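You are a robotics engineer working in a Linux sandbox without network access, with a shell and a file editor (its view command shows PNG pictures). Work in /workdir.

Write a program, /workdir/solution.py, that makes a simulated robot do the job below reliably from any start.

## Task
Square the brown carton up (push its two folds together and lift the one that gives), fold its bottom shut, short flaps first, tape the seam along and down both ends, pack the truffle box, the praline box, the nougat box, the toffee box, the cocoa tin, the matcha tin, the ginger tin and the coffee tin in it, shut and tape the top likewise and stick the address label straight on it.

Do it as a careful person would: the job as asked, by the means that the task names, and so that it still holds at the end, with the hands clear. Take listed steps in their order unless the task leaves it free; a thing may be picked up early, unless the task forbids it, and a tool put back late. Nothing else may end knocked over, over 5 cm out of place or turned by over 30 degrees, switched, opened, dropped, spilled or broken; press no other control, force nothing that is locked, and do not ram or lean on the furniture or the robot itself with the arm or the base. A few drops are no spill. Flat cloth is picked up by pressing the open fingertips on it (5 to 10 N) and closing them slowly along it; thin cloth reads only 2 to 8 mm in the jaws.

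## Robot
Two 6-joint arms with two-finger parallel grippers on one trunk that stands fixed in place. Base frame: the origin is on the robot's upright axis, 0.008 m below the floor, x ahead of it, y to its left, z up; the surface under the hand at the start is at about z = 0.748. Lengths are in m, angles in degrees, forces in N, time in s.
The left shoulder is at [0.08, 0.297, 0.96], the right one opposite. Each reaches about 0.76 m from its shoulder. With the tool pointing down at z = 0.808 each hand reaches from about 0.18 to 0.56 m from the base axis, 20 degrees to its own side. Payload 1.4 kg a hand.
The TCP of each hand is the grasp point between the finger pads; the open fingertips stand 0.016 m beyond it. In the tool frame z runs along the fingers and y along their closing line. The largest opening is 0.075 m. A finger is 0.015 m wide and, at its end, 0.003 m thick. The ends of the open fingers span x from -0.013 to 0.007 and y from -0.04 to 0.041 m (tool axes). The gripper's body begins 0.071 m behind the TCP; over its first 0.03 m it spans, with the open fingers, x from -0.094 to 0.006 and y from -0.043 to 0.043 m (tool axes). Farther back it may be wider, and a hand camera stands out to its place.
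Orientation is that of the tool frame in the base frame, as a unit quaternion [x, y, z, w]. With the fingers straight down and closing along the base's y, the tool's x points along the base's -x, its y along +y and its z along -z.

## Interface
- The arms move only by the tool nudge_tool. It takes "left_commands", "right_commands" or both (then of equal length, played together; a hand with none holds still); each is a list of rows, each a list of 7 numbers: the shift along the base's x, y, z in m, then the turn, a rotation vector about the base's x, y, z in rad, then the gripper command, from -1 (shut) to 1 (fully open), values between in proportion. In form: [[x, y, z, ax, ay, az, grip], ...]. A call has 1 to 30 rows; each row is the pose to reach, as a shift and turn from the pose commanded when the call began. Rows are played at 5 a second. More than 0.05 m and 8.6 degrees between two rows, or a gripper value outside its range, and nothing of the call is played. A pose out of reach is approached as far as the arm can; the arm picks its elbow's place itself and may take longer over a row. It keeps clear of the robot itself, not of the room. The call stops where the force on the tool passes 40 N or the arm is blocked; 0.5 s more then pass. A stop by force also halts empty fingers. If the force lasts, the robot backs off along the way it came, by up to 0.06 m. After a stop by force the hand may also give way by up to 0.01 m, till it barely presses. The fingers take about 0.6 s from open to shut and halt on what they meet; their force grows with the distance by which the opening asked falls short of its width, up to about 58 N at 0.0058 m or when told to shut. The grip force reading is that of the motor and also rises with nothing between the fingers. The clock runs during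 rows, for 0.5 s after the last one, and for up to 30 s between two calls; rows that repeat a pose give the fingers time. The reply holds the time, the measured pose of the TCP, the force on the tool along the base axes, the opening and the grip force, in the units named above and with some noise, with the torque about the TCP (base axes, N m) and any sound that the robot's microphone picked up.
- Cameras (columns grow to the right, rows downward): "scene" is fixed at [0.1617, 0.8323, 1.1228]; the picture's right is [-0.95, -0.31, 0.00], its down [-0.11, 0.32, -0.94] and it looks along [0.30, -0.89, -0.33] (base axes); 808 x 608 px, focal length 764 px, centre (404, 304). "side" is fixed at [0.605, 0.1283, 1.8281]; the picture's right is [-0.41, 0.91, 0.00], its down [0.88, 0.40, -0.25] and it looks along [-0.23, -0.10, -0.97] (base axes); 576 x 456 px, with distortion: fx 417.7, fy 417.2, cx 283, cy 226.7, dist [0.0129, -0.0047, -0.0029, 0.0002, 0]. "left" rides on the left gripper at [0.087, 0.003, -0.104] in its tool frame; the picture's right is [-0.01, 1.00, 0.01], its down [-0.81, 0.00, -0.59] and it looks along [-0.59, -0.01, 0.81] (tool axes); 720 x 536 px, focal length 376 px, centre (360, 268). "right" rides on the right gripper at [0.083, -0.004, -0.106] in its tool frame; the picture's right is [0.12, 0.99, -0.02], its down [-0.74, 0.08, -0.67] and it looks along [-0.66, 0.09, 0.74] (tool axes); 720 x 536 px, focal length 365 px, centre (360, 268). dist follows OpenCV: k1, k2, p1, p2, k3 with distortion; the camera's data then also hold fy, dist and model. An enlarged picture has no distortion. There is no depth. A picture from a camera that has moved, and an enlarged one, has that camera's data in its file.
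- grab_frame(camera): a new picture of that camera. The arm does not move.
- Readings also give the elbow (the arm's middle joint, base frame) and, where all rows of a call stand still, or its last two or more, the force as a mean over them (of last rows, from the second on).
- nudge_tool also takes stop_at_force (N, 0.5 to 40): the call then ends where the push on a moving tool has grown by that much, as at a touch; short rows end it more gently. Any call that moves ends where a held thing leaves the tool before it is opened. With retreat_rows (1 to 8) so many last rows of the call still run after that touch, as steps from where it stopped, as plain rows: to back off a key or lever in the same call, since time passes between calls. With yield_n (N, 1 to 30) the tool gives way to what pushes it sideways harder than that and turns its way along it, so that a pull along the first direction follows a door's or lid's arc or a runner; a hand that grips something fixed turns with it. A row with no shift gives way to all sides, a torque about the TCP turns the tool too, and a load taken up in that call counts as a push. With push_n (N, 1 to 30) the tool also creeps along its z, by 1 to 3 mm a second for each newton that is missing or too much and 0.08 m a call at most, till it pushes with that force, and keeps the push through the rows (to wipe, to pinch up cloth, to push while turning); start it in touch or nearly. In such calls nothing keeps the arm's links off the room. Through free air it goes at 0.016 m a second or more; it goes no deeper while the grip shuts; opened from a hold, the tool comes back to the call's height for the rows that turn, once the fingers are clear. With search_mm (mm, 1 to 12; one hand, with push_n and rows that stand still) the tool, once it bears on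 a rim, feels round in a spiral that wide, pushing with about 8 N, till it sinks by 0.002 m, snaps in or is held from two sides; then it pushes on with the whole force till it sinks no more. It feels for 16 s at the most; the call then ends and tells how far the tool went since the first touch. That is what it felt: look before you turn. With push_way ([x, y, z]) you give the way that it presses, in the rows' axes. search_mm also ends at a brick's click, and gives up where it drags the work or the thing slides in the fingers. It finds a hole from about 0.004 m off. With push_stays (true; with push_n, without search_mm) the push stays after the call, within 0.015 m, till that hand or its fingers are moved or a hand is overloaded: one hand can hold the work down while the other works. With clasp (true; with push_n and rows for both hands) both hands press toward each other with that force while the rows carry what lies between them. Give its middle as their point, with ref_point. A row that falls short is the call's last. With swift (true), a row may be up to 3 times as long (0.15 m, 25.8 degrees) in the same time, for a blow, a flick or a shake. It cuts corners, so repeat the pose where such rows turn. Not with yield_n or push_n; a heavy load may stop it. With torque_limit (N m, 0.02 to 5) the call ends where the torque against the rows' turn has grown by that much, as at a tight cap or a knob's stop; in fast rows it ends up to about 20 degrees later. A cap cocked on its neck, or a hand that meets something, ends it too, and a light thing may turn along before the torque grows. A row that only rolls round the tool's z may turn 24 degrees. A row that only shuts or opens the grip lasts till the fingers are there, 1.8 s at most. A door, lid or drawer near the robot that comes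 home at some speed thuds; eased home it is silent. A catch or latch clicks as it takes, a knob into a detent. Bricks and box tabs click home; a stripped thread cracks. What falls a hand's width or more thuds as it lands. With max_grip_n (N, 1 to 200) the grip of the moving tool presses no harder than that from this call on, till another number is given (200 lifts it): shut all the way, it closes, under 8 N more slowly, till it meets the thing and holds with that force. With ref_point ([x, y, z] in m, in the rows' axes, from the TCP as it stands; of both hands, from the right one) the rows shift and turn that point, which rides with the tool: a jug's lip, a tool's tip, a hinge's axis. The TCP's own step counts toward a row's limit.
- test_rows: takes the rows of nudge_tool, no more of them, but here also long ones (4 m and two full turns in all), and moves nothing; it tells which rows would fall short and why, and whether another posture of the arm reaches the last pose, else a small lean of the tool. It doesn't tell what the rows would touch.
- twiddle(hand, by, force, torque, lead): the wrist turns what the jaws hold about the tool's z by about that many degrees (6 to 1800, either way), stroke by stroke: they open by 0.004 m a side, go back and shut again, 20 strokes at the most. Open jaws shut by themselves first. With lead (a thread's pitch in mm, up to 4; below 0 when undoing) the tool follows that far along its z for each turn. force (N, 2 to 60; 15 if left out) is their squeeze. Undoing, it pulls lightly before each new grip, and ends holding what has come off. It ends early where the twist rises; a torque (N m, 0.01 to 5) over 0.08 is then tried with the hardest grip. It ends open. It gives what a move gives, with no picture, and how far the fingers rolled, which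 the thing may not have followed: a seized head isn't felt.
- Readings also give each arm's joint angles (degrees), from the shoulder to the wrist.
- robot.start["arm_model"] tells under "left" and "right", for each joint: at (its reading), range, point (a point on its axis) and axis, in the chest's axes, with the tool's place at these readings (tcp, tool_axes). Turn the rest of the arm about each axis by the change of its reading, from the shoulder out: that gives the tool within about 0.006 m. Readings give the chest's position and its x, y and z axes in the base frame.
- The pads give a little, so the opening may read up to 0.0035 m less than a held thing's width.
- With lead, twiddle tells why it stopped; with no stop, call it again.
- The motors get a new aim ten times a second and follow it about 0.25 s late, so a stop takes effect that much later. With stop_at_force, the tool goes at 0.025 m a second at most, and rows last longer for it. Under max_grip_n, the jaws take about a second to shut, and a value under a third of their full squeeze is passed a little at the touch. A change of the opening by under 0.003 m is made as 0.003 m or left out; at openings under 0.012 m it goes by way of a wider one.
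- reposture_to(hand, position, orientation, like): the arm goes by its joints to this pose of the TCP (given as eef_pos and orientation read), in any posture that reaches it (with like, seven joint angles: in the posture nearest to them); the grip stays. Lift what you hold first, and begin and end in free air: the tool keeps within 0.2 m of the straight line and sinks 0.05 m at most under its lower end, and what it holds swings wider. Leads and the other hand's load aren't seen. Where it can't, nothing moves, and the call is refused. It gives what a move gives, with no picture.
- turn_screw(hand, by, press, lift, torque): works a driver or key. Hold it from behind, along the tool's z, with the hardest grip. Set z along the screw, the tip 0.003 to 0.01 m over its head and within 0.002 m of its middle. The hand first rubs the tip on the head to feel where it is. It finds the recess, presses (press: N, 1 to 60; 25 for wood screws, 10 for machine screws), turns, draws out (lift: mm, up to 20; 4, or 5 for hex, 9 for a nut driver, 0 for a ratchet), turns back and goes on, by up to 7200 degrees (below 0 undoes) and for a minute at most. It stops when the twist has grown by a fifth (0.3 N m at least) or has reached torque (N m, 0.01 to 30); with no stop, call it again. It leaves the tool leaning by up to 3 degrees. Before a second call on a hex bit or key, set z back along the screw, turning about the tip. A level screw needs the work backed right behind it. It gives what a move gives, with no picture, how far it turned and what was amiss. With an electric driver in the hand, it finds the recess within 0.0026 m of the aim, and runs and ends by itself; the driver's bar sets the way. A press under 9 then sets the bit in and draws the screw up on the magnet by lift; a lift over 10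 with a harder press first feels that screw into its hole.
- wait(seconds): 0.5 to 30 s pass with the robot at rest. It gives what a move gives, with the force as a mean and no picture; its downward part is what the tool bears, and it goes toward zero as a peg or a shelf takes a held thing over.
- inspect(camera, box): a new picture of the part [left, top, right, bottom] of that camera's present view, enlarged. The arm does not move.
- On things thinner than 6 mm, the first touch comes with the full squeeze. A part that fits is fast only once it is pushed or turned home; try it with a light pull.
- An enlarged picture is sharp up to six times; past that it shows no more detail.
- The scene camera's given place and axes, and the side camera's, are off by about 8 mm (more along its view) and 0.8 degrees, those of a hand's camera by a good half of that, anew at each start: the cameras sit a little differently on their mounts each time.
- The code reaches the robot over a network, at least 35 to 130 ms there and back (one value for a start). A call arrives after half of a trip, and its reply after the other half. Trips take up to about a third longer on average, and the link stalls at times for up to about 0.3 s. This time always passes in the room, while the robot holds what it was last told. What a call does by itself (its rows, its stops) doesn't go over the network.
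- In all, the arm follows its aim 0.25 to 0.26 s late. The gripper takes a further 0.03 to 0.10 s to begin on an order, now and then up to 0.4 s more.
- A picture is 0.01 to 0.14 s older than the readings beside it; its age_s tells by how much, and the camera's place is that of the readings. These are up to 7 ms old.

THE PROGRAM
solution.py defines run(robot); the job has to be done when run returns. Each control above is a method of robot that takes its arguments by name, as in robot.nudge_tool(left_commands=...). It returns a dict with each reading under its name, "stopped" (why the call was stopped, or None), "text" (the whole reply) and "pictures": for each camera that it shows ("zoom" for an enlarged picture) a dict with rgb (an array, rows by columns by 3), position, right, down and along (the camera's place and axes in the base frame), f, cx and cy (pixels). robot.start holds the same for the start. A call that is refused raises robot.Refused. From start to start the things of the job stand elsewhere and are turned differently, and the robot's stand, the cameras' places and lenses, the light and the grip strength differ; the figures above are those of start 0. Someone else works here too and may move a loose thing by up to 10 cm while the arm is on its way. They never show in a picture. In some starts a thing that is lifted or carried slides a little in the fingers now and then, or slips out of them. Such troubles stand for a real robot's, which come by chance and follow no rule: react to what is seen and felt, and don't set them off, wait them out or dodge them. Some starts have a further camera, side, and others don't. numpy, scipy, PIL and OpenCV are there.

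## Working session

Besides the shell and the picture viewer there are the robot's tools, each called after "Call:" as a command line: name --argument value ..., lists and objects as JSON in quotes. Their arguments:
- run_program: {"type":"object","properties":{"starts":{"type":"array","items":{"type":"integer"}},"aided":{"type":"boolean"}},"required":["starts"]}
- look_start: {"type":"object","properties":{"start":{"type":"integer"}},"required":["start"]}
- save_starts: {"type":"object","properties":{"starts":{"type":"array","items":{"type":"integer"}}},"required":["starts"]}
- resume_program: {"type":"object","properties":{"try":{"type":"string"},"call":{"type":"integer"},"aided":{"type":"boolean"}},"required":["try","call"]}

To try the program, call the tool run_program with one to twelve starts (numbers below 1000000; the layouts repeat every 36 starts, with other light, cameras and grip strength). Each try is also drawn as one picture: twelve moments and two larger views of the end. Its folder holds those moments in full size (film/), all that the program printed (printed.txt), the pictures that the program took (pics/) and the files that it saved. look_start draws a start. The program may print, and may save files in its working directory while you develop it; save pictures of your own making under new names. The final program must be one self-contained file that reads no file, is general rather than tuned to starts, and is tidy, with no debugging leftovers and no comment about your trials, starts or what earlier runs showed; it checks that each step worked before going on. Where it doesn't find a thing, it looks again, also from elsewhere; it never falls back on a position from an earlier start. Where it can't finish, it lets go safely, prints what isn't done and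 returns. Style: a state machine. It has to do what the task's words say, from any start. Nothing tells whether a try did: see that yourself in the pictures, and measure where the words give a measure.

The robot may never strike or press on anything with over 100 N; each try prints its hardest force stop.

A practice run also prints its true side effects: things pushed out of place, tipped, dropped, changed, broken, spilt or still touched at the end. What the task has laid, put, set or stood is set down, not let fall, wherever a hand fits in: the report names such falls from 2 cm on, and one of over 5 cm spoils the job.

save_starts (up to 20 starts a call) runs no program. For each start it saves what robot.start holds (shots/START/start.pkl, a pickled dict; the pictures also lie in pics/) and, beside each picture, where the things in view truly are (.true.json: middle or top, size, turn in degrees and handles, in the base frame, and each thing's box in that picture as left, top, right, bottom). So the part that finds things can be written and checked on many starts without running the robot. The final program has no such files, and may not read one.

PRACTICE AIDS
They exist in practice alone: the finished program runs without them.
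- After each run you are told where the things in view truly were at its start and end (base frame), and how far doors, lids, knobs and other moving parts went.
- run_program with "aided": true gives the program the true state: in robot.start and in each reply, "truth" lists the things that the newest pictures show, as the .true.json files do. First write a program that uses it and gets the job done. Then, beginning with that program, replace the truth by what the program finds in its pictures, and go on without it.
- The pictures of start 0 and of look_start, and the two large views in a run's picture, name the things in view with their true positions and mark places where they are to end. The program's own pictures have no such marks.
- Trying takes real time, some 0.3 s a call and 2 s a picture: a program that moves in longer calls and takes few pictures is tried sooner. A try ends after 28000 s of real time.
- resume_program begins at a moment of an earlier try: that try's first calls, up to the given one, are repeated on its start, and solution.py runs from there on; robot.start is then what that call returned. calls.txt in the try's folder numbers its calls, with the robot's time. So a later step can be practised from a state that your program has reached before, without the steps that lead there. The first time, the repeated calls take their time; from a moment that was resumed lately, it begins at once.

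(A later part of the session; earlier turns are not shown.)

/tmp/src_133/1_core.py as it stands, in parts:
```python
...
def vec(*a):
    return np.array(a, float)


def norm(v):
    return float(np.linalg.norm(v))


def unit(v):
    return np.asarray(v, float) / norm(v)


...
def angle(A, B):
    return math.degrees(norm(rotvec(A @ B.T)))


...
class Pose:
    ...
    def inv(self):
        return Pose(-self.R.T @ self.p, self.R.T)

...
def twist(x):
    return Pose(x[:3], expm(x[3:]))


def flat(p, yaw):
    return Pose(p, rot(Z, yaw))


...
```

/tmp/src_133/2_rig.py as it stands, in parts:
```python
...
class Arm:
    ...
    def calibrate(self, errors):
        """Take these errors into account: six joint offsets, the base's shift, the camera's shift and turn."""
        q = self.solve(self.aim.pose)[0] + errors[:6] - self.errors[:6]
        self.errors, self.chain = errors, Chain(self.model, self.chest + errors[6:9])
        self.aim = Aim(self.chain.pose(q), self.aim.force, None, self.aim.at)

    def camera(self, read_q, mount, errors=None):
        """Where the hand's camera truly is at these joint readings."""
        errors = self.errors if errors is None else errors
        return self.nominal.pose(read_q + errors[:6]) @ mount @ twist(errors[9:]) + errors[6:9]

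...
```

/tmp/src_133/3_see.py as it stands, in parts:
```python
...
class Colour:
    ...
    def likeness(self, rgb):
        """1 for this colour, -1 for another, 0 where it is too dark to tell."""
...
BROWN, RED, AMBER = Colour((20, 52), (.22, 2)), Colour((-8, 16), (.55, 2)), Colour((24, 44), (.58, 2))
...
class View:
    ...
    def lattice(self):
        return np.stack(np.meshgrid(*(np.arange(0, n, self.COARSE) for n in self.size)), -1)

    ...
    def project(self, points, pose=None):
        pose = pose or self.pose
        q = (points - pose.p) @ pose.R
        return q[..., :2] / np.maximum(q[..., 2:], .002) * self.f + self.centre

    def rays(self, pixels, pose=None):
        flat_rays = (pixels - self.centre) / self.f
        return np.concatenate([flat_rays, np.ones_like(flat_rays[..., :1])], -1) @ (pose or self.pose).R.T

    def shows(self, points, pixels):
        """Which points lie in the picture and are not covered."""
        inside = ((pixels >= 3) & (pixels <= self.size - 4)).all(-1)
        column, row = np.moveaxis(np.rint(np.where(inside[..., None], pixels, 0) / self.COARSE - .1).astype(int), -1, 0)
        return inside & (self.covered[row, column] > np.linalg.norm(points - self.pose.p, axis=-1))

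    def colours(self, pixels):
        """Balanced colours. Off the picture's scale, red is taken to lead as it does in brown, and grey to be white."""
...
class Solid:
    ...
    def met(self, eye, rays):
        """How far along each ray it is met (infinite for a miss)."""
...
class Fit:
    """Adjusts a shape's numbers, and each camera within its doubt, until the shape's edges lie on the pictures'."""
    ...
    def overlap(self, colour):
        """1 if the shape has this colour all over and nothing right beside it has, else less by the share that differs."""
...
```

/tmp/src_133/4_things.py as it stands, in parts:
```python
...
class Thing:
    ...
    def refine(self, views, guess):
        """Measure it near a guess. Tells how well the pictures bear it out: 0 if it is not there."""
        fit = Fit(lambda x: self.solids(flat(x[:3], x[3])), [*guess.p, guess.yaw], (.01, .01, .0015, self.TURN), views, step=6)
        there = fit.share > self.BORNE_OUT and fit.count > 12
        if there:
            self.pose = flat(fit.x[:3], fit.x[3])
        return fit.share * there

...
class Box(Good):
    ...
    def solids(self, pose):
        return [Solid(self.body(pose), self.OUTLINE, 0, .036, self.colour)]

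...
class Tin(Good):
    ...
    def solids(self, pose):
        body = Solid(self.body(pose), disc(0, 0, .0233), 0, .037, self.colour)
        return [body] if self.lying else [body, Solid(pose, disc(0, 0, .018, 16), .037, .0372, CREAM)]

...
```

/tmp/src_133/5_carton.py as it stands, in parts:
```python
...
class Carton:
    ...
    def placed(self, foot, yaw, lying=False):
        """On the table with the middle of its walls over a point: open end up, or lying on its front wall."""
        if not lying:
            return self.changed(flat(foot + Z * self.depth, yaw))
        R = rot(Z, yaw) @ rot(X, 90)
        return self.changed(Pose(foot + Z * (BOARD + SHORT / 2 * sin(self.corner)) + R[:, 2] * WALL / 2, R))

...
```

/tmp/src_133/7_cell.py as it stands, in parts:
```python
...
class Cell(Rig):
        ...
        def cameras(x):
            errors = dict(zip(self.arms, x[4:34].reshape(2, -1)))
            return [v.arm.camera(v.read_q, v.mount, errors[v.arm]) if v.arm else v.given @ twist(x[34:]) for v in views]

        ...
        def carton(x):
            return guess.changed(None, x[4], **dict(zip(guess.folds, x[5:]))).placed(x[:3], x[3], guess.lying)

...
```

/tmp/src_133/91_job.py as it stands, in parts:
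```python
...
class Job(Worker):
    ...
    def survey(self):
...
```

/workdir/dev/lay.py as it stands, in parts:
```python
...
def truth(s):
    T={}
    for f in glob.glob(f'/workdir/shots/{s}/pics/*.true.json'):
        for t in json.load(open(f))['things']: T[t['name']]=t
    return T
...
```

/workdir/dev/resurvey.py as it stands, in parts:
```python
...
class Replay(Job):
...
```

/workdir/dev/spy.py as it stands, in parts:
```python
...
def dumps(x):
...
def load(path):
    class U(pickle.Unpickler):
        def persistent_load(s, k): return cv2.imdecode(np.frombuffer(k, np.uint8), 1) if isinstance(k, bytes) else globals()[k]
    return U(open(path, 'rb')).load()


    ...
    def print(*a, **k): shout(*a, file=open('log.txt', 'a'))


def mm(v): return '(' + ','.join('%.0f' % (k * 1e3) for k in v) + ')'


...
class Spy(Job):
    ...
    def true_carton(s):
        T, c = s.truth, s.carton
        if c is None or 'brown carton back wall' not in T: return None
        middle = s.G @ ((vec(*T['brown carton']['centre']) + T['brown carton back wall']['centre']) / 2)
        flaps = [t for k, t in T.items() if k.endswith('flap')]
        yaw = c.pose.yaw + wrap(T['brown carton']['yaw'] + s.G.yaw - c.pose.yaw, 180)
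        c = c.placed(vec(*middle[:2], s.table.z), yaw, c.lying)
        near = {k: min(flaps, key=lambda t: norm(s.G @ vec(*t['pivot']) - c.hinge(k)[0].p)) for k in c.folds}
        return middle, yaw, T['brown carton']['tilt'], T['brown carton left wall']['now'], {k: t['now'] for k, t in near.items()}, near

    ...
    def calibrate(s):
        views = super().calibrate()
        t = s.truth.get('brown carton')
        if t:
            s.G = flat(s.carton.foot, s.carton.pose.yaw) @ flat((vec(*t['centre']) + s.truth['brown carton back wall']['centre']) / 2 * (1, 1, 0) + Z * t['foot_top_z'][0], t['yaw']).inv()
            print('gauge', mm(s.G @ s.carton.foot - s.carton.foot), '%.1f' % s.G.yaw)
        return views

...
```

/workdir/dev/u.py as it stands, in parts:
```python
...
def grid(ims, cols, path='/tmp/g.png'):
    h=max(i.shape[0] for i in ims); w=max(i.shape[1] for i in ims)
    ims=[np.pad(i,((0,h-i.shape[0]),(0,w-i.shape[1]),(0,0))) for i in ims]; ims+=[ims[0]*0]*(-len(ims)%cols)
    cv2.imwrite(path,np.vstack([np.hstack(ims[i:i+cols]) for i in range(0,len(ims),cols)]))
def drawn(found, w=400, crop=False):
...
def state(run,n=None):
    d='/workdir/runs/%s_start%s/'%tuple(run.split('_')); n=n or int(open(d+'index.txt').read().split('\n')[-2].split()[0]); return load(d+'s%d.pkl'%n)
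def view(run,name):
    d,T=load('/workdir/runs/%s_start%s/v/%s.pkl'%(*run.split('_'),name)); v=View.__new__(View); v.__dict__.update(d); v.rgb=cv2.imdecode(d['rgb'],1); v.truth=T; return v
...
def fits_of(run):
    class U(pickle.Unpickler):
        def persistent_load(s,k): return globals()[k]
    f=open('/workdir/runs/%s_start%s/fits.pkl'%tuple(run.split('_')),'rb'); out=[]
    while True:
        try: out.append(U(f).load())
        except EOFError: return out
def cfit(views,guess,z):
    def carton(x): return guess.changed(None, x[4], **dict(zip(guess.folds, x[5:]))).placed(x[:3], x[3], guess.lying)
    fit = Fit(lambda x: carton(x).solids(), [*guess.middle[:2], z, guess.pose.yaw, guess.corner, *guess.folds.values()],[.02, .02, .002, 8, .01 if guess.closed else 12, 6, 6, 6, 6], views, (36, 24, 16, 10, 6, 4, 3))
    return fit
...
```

```bash
cd /workdir && sed -n '/^class Table/,/^class Gun/p' src/4_things.py; sed -n '/^class Arm/,/def read/p' src/2_rig.py; grep -n "def calibrate" -A12 src/2_rig.py;  grep -n "def camera" -A8 src/2_rig.py; sed -n 1,30p src/3_see.py; grep -n "^BROWN\|BROWN =" src/*.py
```

```text
class Table:
    """The table top, with its frame at the near left corner."""
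    WIDTH = 1.275

    def __init__(self, views, height):
        dark, w = votes(views, DARK, height), self.WIDTH
        edges = [np.vstack([line((-d, 0), (-d, -w)), line((0, d), (.25, d)), line((0, -w - d), (.25, -w - d))]) for d in (.01, -.01)]
        place, yaw, self.score = seek([(dark, edges[0], 1), (dark, edges[1], -1)], range(-45, 46))
        self.z, self.pose = height, flat(place + Z * height, yaw)

    def inside(self, points):
        """How far points lie within the edges."""
        x, y, _ = np.moveaxis(self.pose.inv() @ points, -1, 0)
        return np.minimum(x, np.minimum(-y, y + self.WIDTH))

    def blocks(self, sunk=0):
        return [Block(self.pose @ Pose((.4, -self.WIDTH / 2, -.1 - sunk)), (.41, self.WIDTH / 2 + .01, .1))]


class Thing:
    """Something that stands upright, with its frame at its foot."""
    SURE, BORNE_OUT, TURN = .65, .33, 4

    def __init__(self, name):
        self.name, self.pose, self.upset = name, None, False

    def find(self, views, height, allowed):
        """Seek it all over the allowed part of the table."""
        place, yaw, score = seek(self.probes(lambda colour, z: votes(views, colour, height + z)), self.YAWS, allowed)
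        return score > self.SURE and self.refine(views, flat(place + Z * height, yaw))

    def refine(self, views, guess):
        """Measure it near a guess. Tells how well the pictures bear it out: 0 if it is not there."""
        fit = Fit(lambda x: self.solids(flat(x[:3], x[3])), [*guess.p, guess.yaw], (.01, .01, .0015, self.TURN), views, step=6)
        there = fit.share > self.BORNE_OUT and fit.count > 12
        if there:
            self.pose = flat(fit.x[:3], fit.x[3])
        return fit.share * there

    def balls(self, pose):
        return np.column_stack([pose @ self.BALLS[:, :3], self.BALLS[:, 3]])


class Good(Thing):
    """A box or tin to be packed. If it has fallen on its side, its lid faces along x."""
    HEIGHT, WEIGHT, WIDTHS, BALANCE, BALLS = .0365, .4, (.03, .068), vec(0, 0, .018), np.array([(0, 0, .018, .028)])
    OUTLINE, ON_SIDE, TURN, SURE = oblong(-.023, .023, -.023, .023), Pose((-HEIGHT / 2, 0, .0232), rot(Y, 90)), 15, .5

    def __init__(self, name, colour, lying=False):
        super().__init__(name)
        self.colour, self.packed, self.lying = colour, False, lying

    @property
    def square(self):
        return self.lying or isinstance(self, Box)

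    def body(self, pose):
        return pose @ self.ON_SIDE if self.lying else pose

    def probes(self, votes_at):
        top = votes_at(self.colour, self.HEIGHT - .004)
        return [(votes_at(self.colour, .015), filled(self.OUTLINE * .7), .7), (top, border(self.OUTLINE * .8), .5),
                (top, border(self.OUTLINE * 1.35), -.5), (top, disc(0, 0, .05), -.3)]

    def find(self, views, height, allowed):
        """One that may have been upset is also sought lying."""
        self.lying = False
        best = super().find(views, height, allowed)
        if self.upset:
            place, turn, score = seek(Good.probes(self, lambda colour, z: votes(views, colour, height + z)), Box.YAWS, allowed)
            for lying, yaw in [(False, turn)] + [(True, turn + more) for more in (0, 45, 90, 135)] if score > .4 else ():
                trial = type(self)(self.name, self.colour, lying)
                merit = trial.refine(views, flat(place + Z * height, yaw)) - .06 * lying
                if merit > best:
                    best, self.pose, self.lying = merit, trial.pose, lying
            if self.lying and self.printed(views, -1) > self.printed(views, 1):
                self.pose = self.pose @ flat((0, 0, 0), 180)
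        return best

    def printed(self, views, end):
        """Above 0 if an end of the lying good is seen to bear print, as its lid does; below 0 if it is seen to be plain."""
        points, normal = self.body(self.pose) @ np.insert(filled(disc(0, 0, .013)), 2, self.HEIGHT * (end > 0), 1), self.pose.R[:, 0] * end
        seen = [view for view in views if unit(view.pose.p - points[0]) @ normal > .4 and view.shows(points, view.project(points)).all()]
        return sum(np.clip(view.colours(view.project(points)).std(0).max() / .08, 0, 2) - 1 for view in seen)


class Box(Good):
    YAWS = range(0, 90, 10)

    def solids(self, pose):
        return [Solid(self.body(pose), self.OUTLINE, 0, .036, self.colour)]

    def blocks(self):
        return [Block(self.body(self.pose) @ Pose(Z * .018), (.023, .023, .018))]


class Tin(Good):
    """A band of paper hides the colour of half its side."""
    YAWS, SURE, BORNE_OUT = (0,), .65, .22

    def probes(self, votes_at):
        lid, body = votes_at(CREAM, self.HEIGHT), votes_at(self.colour, self.HEIGHT - .007)
        return [(lid, filled(disc(0, 0, .012)), .6), (lid, disc(0, 0, .028), -.4), (body, disc(0, 0, .021), .7),
                (votes_at(self.colour, .012), disc(0, 0, .01), .3), (body, disc(0, 0, .045), -.7)]

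    def solids(self, pose):
        body = Solid(self.body(pose), disc(0, 0, .0233), 0, .037, self.colour)
        return [body] if self.lying else [body, Solid(pose, disc(0, 0, .018, 16), .037, .0372, CREAM)]

    def blocks(self):
        return [Block(self.body(self.pose) @ flat(Z * .0185, yaw), (.0215, .0125, .0185)) for yaw in (0, 60, 120)]


def all_goods():
    return [Box('truffle box', Colour((148, 188), (.33, 2))), Box('praline box', Colour((200, 235), (.4, 2))),
            Box('nougat box', Colour((315, 357), (.3, .8))), Box('toffee box', Colour((16, 37), (.6, 2))),
            Tin('cocoa tin', RED), Tin('matcha tin', Colour((62, 105), (.38, 2))),
            Tin('ginger tin', Colour((32, 54), (.55, 2))), Tin('coffee tin', Colour(light=(-1, .36)))]


class Gun(Thing):
class Arm:
    FULL = .075
    MOST = np.radians([5, 5, 5, 14, 14, 8])

    def __init__(self, name, model, reading):
        self.name, self.model, self.chest = name, model, Pose(reading['chest position'])
        self.chain = self.nominal = Chain(model, self.chest)
        self.side, self.errors = np.sign(self.chain.base[1]), np.zeros(15)
        self.held, self.grip, self.busy, self.adrift = None, None, False, False
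        self.read(reading)
        self.opening = self.width
        self.restart()

    def calibrate(self, errors):
        """Take these errors into account: six joint offsets, the base's shift, the camera's shift and turn."""
        q = self.solve(self.aim.pose)[0] + errors[:6] - self.errors[:6]
        self.errors, self.chain = errors, Chain(self.model, self.chest + errors[6:9])
        self.aim = Aim(self.chain.pose(q), self.aim.force, None, self.aim.at)

    def camera(self, read_q, mount, errors=None):
        """Where the hand's camera truly is at these joint readings."""
        errors = self.errors if errors is None else errors
        return self.nominal.pose(read_q + errors[:6]) @ mount @ twist(errors[9:]) + errors[6:9]

    def read(self, reading):
44:    def calibrate(self, errors):
45-        """Take these errors into account: six joint offsets, the base's shift, the camera's shift and turn."""
46-        q = self.solve(self.aim.pose)[0] + errors[:6] - self.errors[:6]
47-        self.errors, self.chain = errors, Chain(self.model, self.chest + errors[6:9])
48-        self.aim = Aim(self.chain.pose(q), self.aim.force, None, self.aim.at)
49-
50-    def camera(self, read_q, mount, errors=None):
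51-        """Where the hand's camera truly is at these joint readings."""
52-        errors = self.errors if errors is None else errors
53-        return self.nominal.pose(read_q + errors[:6]) @ mount @ twist(errors[9:]) + errors[6:9]
54-
55-    def read(self, reading):
56-        key = self.name + '_'
50:    def camera(self, read_q, mount, errors=None):
51-        """Where the hand's camera truly is at these joint readings."""
52-        errors = self.errors if errors is None else errors
53-        return self.nominal.pose(read_q + errors[:6]) @ mount @ twist(errors[9:]) + errors[6:9]
54-
55-    def read(self, reading):
56-        key = self.name + '_'
57-        self.read_pose = Pose(reading[key + 'eef_pos'], Rotation.from_quat(reading[key + 'orientation']).as_matrix())
58-        self.read_q = self.nominal.solve(self.read_pose)[0]


# ---------------------------------------------------------------- pictures

def chroma(rgb):
    logs = np.log(rgb + 6)
    return np.stack([logs[..., 0] - logs[..., 1], logs[..., 2] - logs[..., 1]], -1)


def sample(image, pixels):
    rows = pixels.reshape(len(pixels), -1, 2).astype(np.float32)
    return cv2.remap(image, rows, None, cv2.INTER_LINEAR, borderMode=cv2.BORDER_REPLICATE).reshape(pixels.shape[:-1] + image.shape[2:])


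class Colour:
    """Ranges of hue (degrees), of strength (0 to 1) and of lightness (the table's is 1)."""

    def __init__(self, hue=None, strength=(-1, 2), light=(-1, 9)):
        self.hue, self.strength, self.light = hue, strength, light

    def likeness(self, rgb):
        """1 for this colour, -1 for another, 0 where it is too dark to tell."""
        hue, strength, light = np.moveaxis(cv2.cvtColor(rgb.reshape(len(rgb), -1, 3), cv2.COLOR_RGB2HSV).reshape(rgb.shape), -1, 0)
        alike = np.minimum(np.minimum(strength - self.strength[0], self.strength[1] - strength) / .06,
                           np.minimum(light - self.light[0], self.light[1] - light) / .06)
        if self.hue is None:
            return np.clip(alike, -1, 1)
        alike = np.minimum(alike, ((self.hue[1] - self.hue[0]) / 2 - np.abs(wrap(hue - sum(self.hue) / 2))) / 4)
        return np.clip(alike, -1, 1) * np.clip((light - .15) / .15, np.where(alike > 0, .4, 0), 1).astype(np.float32)

src/3_see.py:32:BROWN, RED, AMBER = Colour((20, 52), (.22, 2)), Colour((-8, 16), (.55, 2)), Colour((24, 44), (.58, 2))
```

```bash
cd /workdir && dev/q <<'E'
from u import *
run='132_59'; F=fits_of(run); job=state(run)
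ims=[]
for key in ('868s','873s','878s'):
    c=[k for k in F if k[0][-1]==key]
    if not c: print('no',key); continue
    names,guess,z,*_=c[0]
    V=[view(run,k) for k in names]; V[-1].doubt=V[-1].doubt*len(V)
    fit=cfit(V,guess,z); print(key,fit.overlap(BROWN),fit.share)
    for v,pose in fit.cameras.items():
        pixels = v.lattice()[::2, ::2]; rays = v.rays(pixels, pose)
        far = np.min([solid.met(pose.p, rays) for solid in fit.solids], 0) * np.linalg.norm(rays, axis=2)
        seen, inside, alike = v.covered[::2, ::2] > np.minimum(far, 2), np.isfinite(far), BROWN.likeness(v.colours(pixels))
        beside = (cv2.dilate(inside.astype(np.uint8), np.ones((7, 7))) > 0) & ~inside
        im=v.rgb[:,:,::-1].copy()
        for m,col in ((seen&inside&(alike<-.5),(0,0,255)),(seen&beside&(alike>.6),(255,0,0)),(seen&inside&(alike>=-.5),(0,255,0))):
            for p in pixels[m]: cv2.circle(im,tuple(map(int,p)),3,col,-1)
        ims.append(cv2.resize(im,(440,330),interpolation=cv2.INTER_AREA))
grid(ims,3)
E
```

```text
no 868s
no 873s
878s 0.7322654462242563 0.4278010882371295
```

View /tmp/g.png

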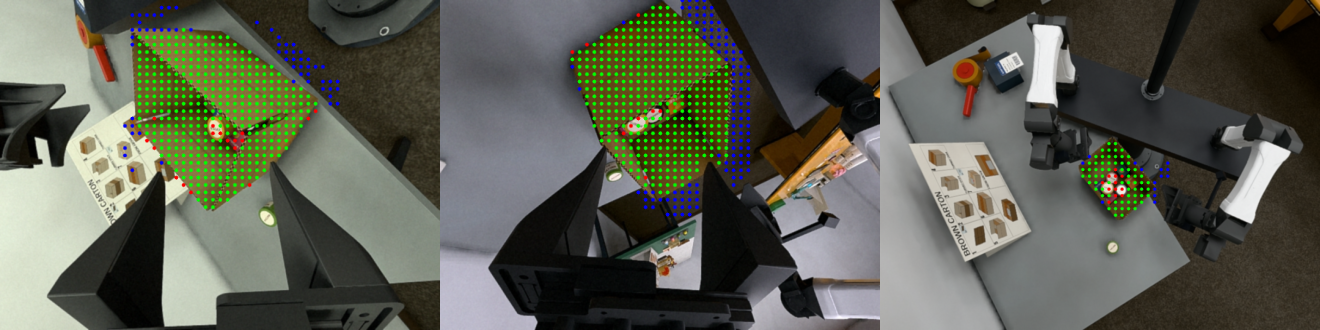

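```bash
cd /workdir && sed -n 30,36p src/3_see.py && dev/q <<'E'
from resurvey import *
import u
fits=[]
old=u.Fit.__init__
def init(s,*a,**k):
    old(s,*a,**k); fits.append(s)
u.Fit.__init__=init
for run in ('132_23','132_59','132_418','132_432'):
    j=Replay(run); t=time.time(); V=j.calibrate(); f=fits[-1]
    print(run,'share %.2f'%f.share,'%.0fs'%(time.time()-t))
    for a in j.arms: print('  ',a.name,np.degrees(a.errors[:6]).round(1),mm(a.errors[6:9]),mm(a.errors[9:12]),np.degrees(a.errors[12:]).round(2))
    print('  ',' '.join('%s:%d/%d'%(m.view.name,((pl>.4)&(abs(o)<1.5)).sum(),len(o)) for m,o,pl in f.found if m.view.name[-1]=='l'))
    print('   slips',' '.join('%.1f/%.2f'%(norm((v.pose.inv()@f.cameras[v]).p)*1e3,angle(v.pose.R,f.cameras[v].R)) for v in V if v.name[-1]=='l'))
    if run=='132_23':
        grid([drawn(k,400) for k in f.found if k[0].view.name[-1]=='l'][-12:],4)
        for v in V:
            if v.name[-1]=='l': print('    ',v.name,np.degrees(v.read_q).round())
E
```

```text
BROWN, RED, AMBER = Colour((20, 52), (.22, 2)), Colour((-8, 16), (.55, 2)), Colour((24, 44), (.58, 2))
NAVY, DARK = Colour((195, 235), (.12, 2), (-1, .8)), Colour(light=(-1, .55))
WHITE, CREAM = Colour(None, (-1, .15), (1.1, 9)), Colour(None, (-1, .3), (1.1, 9))


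132_23 share 0.61 5s
   left [ 0.2  0.8  0.5  2.5 -1.2  9. ] (1,0,1) (-1,6,4) [-0.47  0.08 -0.11]
   right [0.1 0.1 0.1 3.  1.3 1.9] (3,-1,1) (-0,-2,-2) [ 0.11 -0.21 -0.1 ]
   8l:20/52 11l:33/36 21l:49/55 24l:46/88 27l:39/64 30l:28/47 33l:42/44 36l:46/64 39l:52/84 42l:34/52
   slips 0.0/0.00 0.0/0.00 0.6/0.14 0.4/0.11 0.0/0.00 0.0/0.00 0.1/0.04 0.3/0.05 0.4/0.08 0.4/0.05 0.5/0.09 0.6/0.11 0.5/0.03 0.4/0.07
     2l [-35.  16.  82.  82.  90.  -0.]
     5l [-0. 16. 82. 82. 90.  0.]
     8l [35. 17. 81. 82. 90.  0.]
     11l [30. 11. 69. 85. 90.  0.]
     14l [ 5. 11. 68. 86. 90.  0.]
     17l [-25.  11.  68.  86.  90.  -0.]
     21l [44. 28. 86. 58. 61. 31.]
     24l [ 53.   8. 117.  31.  72.  42.]
     27l [ 56.   9. 113.  32.  74.  75.]
     30l [ 42.  10. 121.  21.  53.  96.]
     33l [46. 29. 83. 59. 61. 64.]
     36l [ 53.  29.  79.  60.  81. -36.]
     39l [ 59.   6. 119.  26.  89. -46.]
     42l [  60.   11.  107.   32.   90. -105.]
132_59 share 0.62 5s
   left [-0.3  0.5  0.8  2.4 -1.7  8.9] (1,4,-0) (4,1,3) [-0.27  0.28 -0.1 ]
   right [ 0.  -0.1 -0.1  3.1  1.1  2.1] (3,-2,1) (-1,-0,-3) [-0.12  0.    0.08]
   5l:10/16 8l:8/54 11l:40/60 14l:9/12 21l:40/95 24l:59/117 27l:42/61 30l:52/67 34l:44/57 37l:36/45 40l:32/70 43l:34/73
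   slips 0.0/0.00 0.2/0.05 0.1/0.02 0.7/0.16 0.0/0.01 0.0/0.00 0.5/0.07 0.7/0.12 0.5/0.06 0.5/0.07 0.7/0.10 0.3/0.05 0.5/0.07 0.3/0.06
132_418 share 0.78 5s
   left [ 0.4  0.  -0.1 -2.2  0.6  3.6] (-4,2,0) (-3,1,0) [-0.08 -0.01 -0.02]
   right [-0.5 -0.2  0.2  0.  -1.2  0.4] (2,-1,-0) (-5,-3,-1) [-0.03 -0.18  0.  ]
   5l:27/28 8l:45/77 11l:40/52 14l:25/29 21l:55/64 24l:43/115 27l:30/46 30l:34/42 33l:37/40 37l:60/61 40l:48/62 43l:65/67
   slips 0.0/0.00 0.5/0.10 0.3/0.05 0.6/0.14 0.2/0.04 0.0/0.00 0.4/0.06 0.3/0.03 0.2/0.04 0.5/0.06 0.2/0.04 0.7/0.09 0.7/0.08 0.5/0.07
132_432 share 0.87 5s
   left [ 0.4 -0.3  0.1 -2.5 -0.2 -0.4] (-7,2,0) (1,-1,-4) [-0.02  0.1   0.08]
   right [-0.2 -0.2  0.3  1.7  0.6 -0.7] (7,0,-1) (-1,3,-5) [-0.49 -0.18 -0.11]
   5l:20/24 8l:73/73 11l:40/43 14l:19/22 21l:63/67 24l:59/83 27l:48/71 30l:51/51 33l:42/45 36l:52/53 39l:59/62 42l:59/61
   slips 0.0/0.00 0.5/0.10 0.6/0.05 0.5/0.12 0.2/0.05 0.0/0.00 0.7/0.14 0.7/0.08 0.5/0.09 0.8/0.08 0.6/0.08 0.4/0.04 0.4/0.04 0.1/0.01
```

View /tmp/g.png

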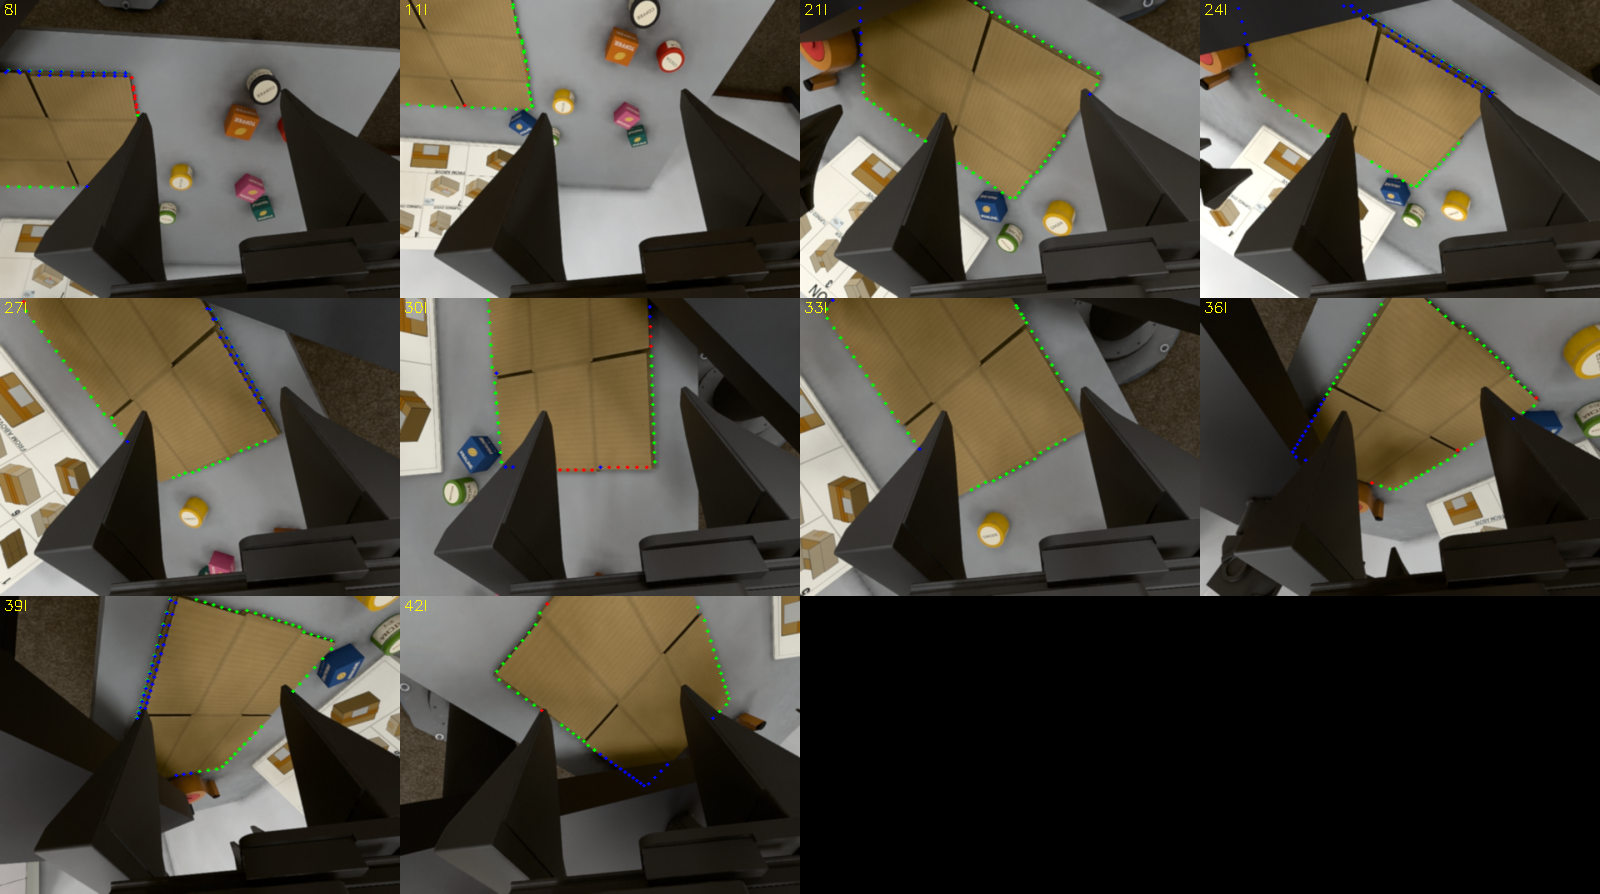

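```bash
cd /workdir && cat > dev/recal.py <<'E'
"""Compare calibrations on saved views."""
from resurvey import *
DOUBT=np.r_[np.radians([1, .7, .7, 2, 2, 3]), np.repeat([.007, .004, .007], 3)]
class R2(Replay):
    def calibrate(s):
        s.V=super().calibrate(); return s.V
def joint(j,things,doubt=DOUBT,reaches=(12,8,5,4,3),step=10,views=None):
    views=views or j.V; c=j.carton; n=len(things)
    def cameras(x):
        errors = dict(zip(j.arms, x[4:34].reshape(2, -1)))
        return [v.arm.camera(v.read_q, v.mount, errors[v.arm]) if v.arm else v.given @ twist(x[34:40]) for v in views]
    def shape(x):
        return c.placed(x[:3],x[3],True).solids()+[s for t,k in zip(things,x[40:].reshape(-1,3)) for s in t.solids(flat((*k[:2],x[2]),k[2]))]
    return Fit(shape,np.r_[c.foot,c.pose.yaw,np.zeros(36),np.ravel([(*t.pose.p[:2],t.pose.yaw) for t in things])],
        np.r_[.03,.03,.015,5,doubt,doubt,.006,.006,[.012]*4,[.01,.01,10]*n],views,reaches,step,cameras)
def later_views(run,j,most=40):
    names=[k for k in j.names if k[-1]=='l']; names=names[::max(len(names)//most,1)]; out=[]
    for k in names:
        v=view(run,k); v.arm=j.left; n=int(k[:-1]); v.goods=[]
        for g in j.goods:
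            t=v.truth.get(g.name)
            if t and t['n']==n and t.get('tilt',0)<3 and t['foot_top_z'][0]<j.z0+.002: v.goods.append((g,flat((*t['centre'][:2],j.z0),t.get('yaw',0))))
        if v.goods: out.append(v)
    return out
def score(j,L,errors,G,z):
    A,B=[],[]
    for v in L:
        v.pose=j.left.camera(v.read_q,v.mount,errors)
        for g,t in v.goods:
            p=G@t; p=flat((*p.p[:2],z),p.yaw)
            if norm(p.p-v.pose.p)>.4 or not v.shows(p.p[None]+Z*.03,v.project(p.p[None]+Z*.03))[0]: continue
            k=copy(g)
            if k.refine([v],p)>.45: A.append(p.p[:2]); B.append(k.pose.p[:2])
    A,B=np.array(A),np.array(B); D=B-A
    if not len(D): return 'none'
    M=np.zeros((len(A),2,3)); M[:,0,0]=M[:,1,1]=1; M[:,0,2]=-(A[:,1]-A[:,1].mean()); M[:,1,2]=A[:,0]-A[:,0].mean()
    x=np.linalg.lstsq(M.reshape(-1,3),D.ravel(),rcond=None)[0]; r=np.linalg.norm(D-M@x,axis=1)*1e3; d=np.linalg.norm(D,axis=1)*1e3
    return 'n%d raw %.1f/%.1f mean%s left %.1f/%.1f'%(len(A),np.median(d),np.percentile(d,90),mm(x[:2]),np.median(r),np.percentile(r,90))
def prepared(run):
    j=R2(run); j.survey(); T=j.V[-1].truth; t=T['brown carton']; j.z0=t['foot_top_z'][0]
    j.true=flat((vec(*t['centre']) + T['brown carton back wall']['centre']) / 2 * (1, 1, 0) + Z * j.z0, t['yaw'])
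    return j,later_views(run,j)
def report(tag,j,L,x):
    e=x[4:19]; print('  %-8s'%tag,np.degrees(e[:6]).round(1),mm(e[6:9]),mm(e[9:12]),'dz%.0f'%((x[2]-j.z0)*1e3),score(j,L,e,flat(x[:3],x[3])@j.true.inv(),x[2]),flush=True)
E
timeout 560 dev/q <<'E'
from recal import *
for run in ('132_23','132_59','132_418'):
    j,L=prepared(run); print(run,len(L),j.missing)
    report('old',j,L,np.r_[j.carton.foot,j.carton.pose.yaw,j.left.errors])
    for v in j.V: v.covered=view(run,v.name).covered
    W=DOUBT.copy(); W[5]=math.radians(6)
    t=time.time(); f=joint(j,[],W,(45, 30, 18, 10, 6, 4, 3),16); report('wide',j,L,f.x)
    t=time.time(); f=joint(j,[g for g in j.goods if g.pose],W,(45, 30, 18, 10, 6, 4, 3),12); t=time.time()-t; report('goods%.0fs'%t,j,L,f.x)
E
```

```text
132_23 33 ['label feeder', 'tape gun']
  old      [ 0.2  0.8  0.5  2.5 -1.2  9. ] (1,0,1) (-1,6,4) dz8 n61 raw 7.6/11.8 mean(-1,-4) left 5.7/11.0
  wide     [ 0.4  0.7  0.5  2.7 -1.1  9.4] (1,0,1) (-0,6,4) dz9 n59 raw 7.6/12.3 mean(0,-5) left 5.8/10.7
  goods4s  [ 0.8  0.9  0.4  2.3 -1.   9.8] (4,4,-1) (-1,5,5) dz5 n65 raw 8.5/13.7 mean(1,-5) left 6.3/11.1
132_59 50 ['label feeder', 'tape gun']
  old      [-0.3  0.5  0.8  2.4 -1.7  8.9] (1,4,-0) (4,1,3) dz4 n40 raw 6.1/7.8 mean(-2,-3) left 3.8/6.6
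  wide     [ 0.1  0.4  0.6  2.7 -1.6  9.9] (1,5,-0) (4,2,2) dz4 n44 raw 7.4/11.9 mean(1,-6) left 5.0/8.0
  goods4s  [ 0.3  0.4  0.6  2.5 -1.6  9.7] (3,5,1) (4,1,2) dz4 n47 raw 6.7/10.9 mean(1,-5) left 4.6/7.8
132_418 31 []
  old      [ 0.4  0.  -0.1 -2.2  0.6  3.6] (-4,2,0) (-3,1,0) dz2 n31 raw 4.7/7.4 mean(3,2) left 3.5/6.5
  wide     [ 0.4  0.1 -0.1 -2.2  0.6  3.8] (-3,2,0) (-3,1,0) dz2 n31 raw 4.7/7.7 mean(3,1) left 3.4/6.6
  goods4s  [ 0.4  0.2  0.  -2.4  0.7  3.8] (-3,1,2) (-5,1,-0) dz1 n33 raw 3.9/7.4 mean(3,0) left 3.0/5.8
```

```bash
cd /workdir && timeout 560 dev/q <<'E'
from recal import *
D={}
for run in ('132_23','132_59','131_23','132_418','132_432'):
    j,L=prepared(run); L=later_views(run,j,200)
    j.names=[v.name for v in j.V]; L=later_views(run,j,200)+L
    G=flat(j.carton.foot,j.carton.pose.yaw)@j.true.inv(); obs=[]
    for v in L:
        v.pose=j.left.camera(v.read_q,v.mount)
        for g,t in v.goods:
            p=G@t; p=flat((*p.p[:2],j.table.z),p.yaw)
            if norm(p.p-v.pose.p)>.55 or not v.shows(p.p[None]+Z*.03,v.project(p.p[None]+Z*.03))[0]: continue
            k=copy(g)
            if k.refine([v],p)>.45:
                k.refine([v],k.pose); obs.append((v.name,v.read_q,v.mount,unit(v.pose.inv()@(k.pose.p+Z*.025)),t.p+Z*.025))
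    D[run]=(j.left,obs); print(run,len(obs),flush=True)
open('/tmp/obs.pkl','wb').write(dumps(D))
E
cat > dev/obsfit.py <<'E'
from u import *
from scipy.optimize import least_squares
D=load('/tmp/obs.pkl')
def fit(run,extra=lambda q,a:np.zeros((6,0)),sig=[],show=False):
    arm,obs=D[run]; views={o[0]:(o[1],o[2],extra(o[1],arm)) for o in obs}
    S=np.r_[np.radians([1,.7,.7,2,2,6]),np.repeat([.007,.004,.007],3),sig]
    def miss(x):
        P={k:arm.camera(q+E@x[15:],m,x[:15]) for k,(q,m,E) in views.items()}
        return np.array([(lambda d:(d-r*(d@r)))(P[k].inv()@p) for k,q,m,r,p in obs])
    r=least_squares(lambda y:np.r_[miss(y*S).ravel()/.003,y],np.zeros(len(S)),loss='soft_l1'); x=r.x*S; m=miss(x); d=np.linalg.norm(m,axis=1)*1e3
    print('  ',run,np.degrees(x[:6]).round(1),mm(x[6:9]),mm(x[9:12]),np.degrees(x[12:15]).round(1),np.degrees(x[15:]).round(2),'miss %.1f/%.1f'%(np.median(d),np.percentile(d,90)),flush=True)
    if show:
        for k,(q,_,_) in views.items():
            i=[o[0]==k for o in obs]; print(k,np.degrees(q).round().astype(int),sum(i),mm(m[i].mean(0)))
E
timeout 500 dev/q <<'E'
from obsfit import *
for run in D:
    fit(run)
    fit(run,lambda q,a:np.diag(q-np.radians([0,30,80,60,90,0])),[.02]*6)
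E
```

```text
132_23 115
132_59 241Traceback (most recent call last):
  File "/tmp/last_q.py", line 4, in <module>
    j,L=prepared(run); L=later_views(run,j,200)
        ~~~~~~~~^^^^^
  File "/workdir/dev/recal.py", line 40, in prepared
    j=R2(run); j.survey(); T=j.V[-1].truth; t=T['brown carton']; j.z0=t['foot_top_z'][0]
  File "/workdir/dev/resurvey.py", line 5, in __init__
    d='/workdir/runs/%s_start%s/'%tuple(run.split('_')); old=state(run,int(open(d+'index.txt').readline().split()[0]))
                                                                           ~~~~^^^^^^^^^^^^^^^
FileNotFoundError: [Errno 2] No such file or directory: '/workdir/runs/131_start23/index.txt'
Traceback (most recent call last):
  File "/tmp/last_q.py", line 1, in <module>
    from obsfit import *
  File "/workdir/dev/obsfit.py", line 3, in <module>
    D=load('/tmp/obs.pkl')
  File "/workdir/dev/spy.py", line 23, in load
    return U(open(path, 'rb')).load()
             ~~~~^^^^^^^^^^^^
FileNotFoundError: [Errno 2] No such file or directory: '/tmp/obs.pkl'
```

```bash
cd /workdir && timeout 400 dev/q <<'E'
from recal import *
D={}
for run in ('132_23','132_59','132_418','132_432'):
    j,L=prepared(run); L=later_views(run,j,200)
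    j.names=[v.name for v in j.V]; L=later_views(run,j,200)+L
    G=flat(j.carton.foot,j.carton.pose.yaw)@j.true.inv(); obs=[]
    for v in L:
        v.pose=j.left.camera(v.read_q,v.mount)
        for g,t in v.goods:
            p=G@t; p=flat((*p.p[:2],j.table.z),p.yaw)
            if norm(p.p-v.pose.p)>.55 or not v.shows(p.p[None]+Z*.03,v.project(p.p[None]+Z*.03))[0]: continue
            k=copy(g)
            if k.refine([v],p)>.45:
                k.refine([v],k.pose); obs.append((v.name,v.read_q,v.mount,unit(v.pose.inv()@(k.pose.p+Z*.025)),t.p+Z*.025))
    D[run]=(j.left,obs); print(run,len(obs),flush=True)
open('/tmp/obs.pkl','wb').write(dumps(D))
E
timeout 170 dev/q <<'E'
from obsfit import *
for run in D:
    fit(run)
    fit(run,lambda q,a:np.diag(q-np.radians([0,30,80,60,90,0])),[.02]*6)
E
```

```text
132_23 115
132_59 241
132_418 210
132_432 176
   132_23 [ 0.3  1.2 -0.4  3.  -2.   9.2] (14,14,0) (-0,3,11) [-0.5  0.1  0. ] [] miss 1.7/4.0
   132_23 [ 0.5  0.2  0.4  2.9 -1.9  9.3] (15,14,-3) (0,4,11) [-0.3  0.1  0. ] [-0.06  0.33 -0.22 -0.27 -0.14 -0.01] miss 1.6/3.5
   132_59 [-0.1  1.4  0.1  2.5 -2.2  9.1] (14,13,7) (4,-1,4) [-0.5  0.3  0.1] [] miss 1.7/2.9
   132_59 [ 0.1  0.3  0.7  2.6 -2.2  9.1] (16,14,3) (4,-1,6) [-0.3  0.3  0.1] [-0.09  0.21 -0.31 -0.51 -0.27  0.03] miss 1.5/2.6
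   132_418 [-0.1  0.4  0.4 -3.1  0.4  3.6] (-8,1,5) (-5,-0,-1) [-0.1  0.2  0.2] [] miss 1.5/3.1
   132_418 [-0.  -0.1  0.2 -2.4  0.5  3.6] (-8,1,1) (-5,-0,-0) [-0.1  0.2  0.2] [-0.25  0.23 -0.21 -0.51 -0.08 -0.03] miss 1.3/2.8
   132_432 [ 0.2 -0.1  0.3 -2.7 -0.6 -0.4] (-8,2,2) (1,-3,-7) [-0.3  0.2  0.2] [] miss 0.9/1.9
   132_432 [ 0.1 -0.3  0.1 -2.4 -0.6 -0.4] (-9,2,-1) (1,-1,-7) [-0.1  0.2  0.2] [-0.27  0.37  0.02 -0.22  0.2  -0.12] miss 0.7/1.6
```

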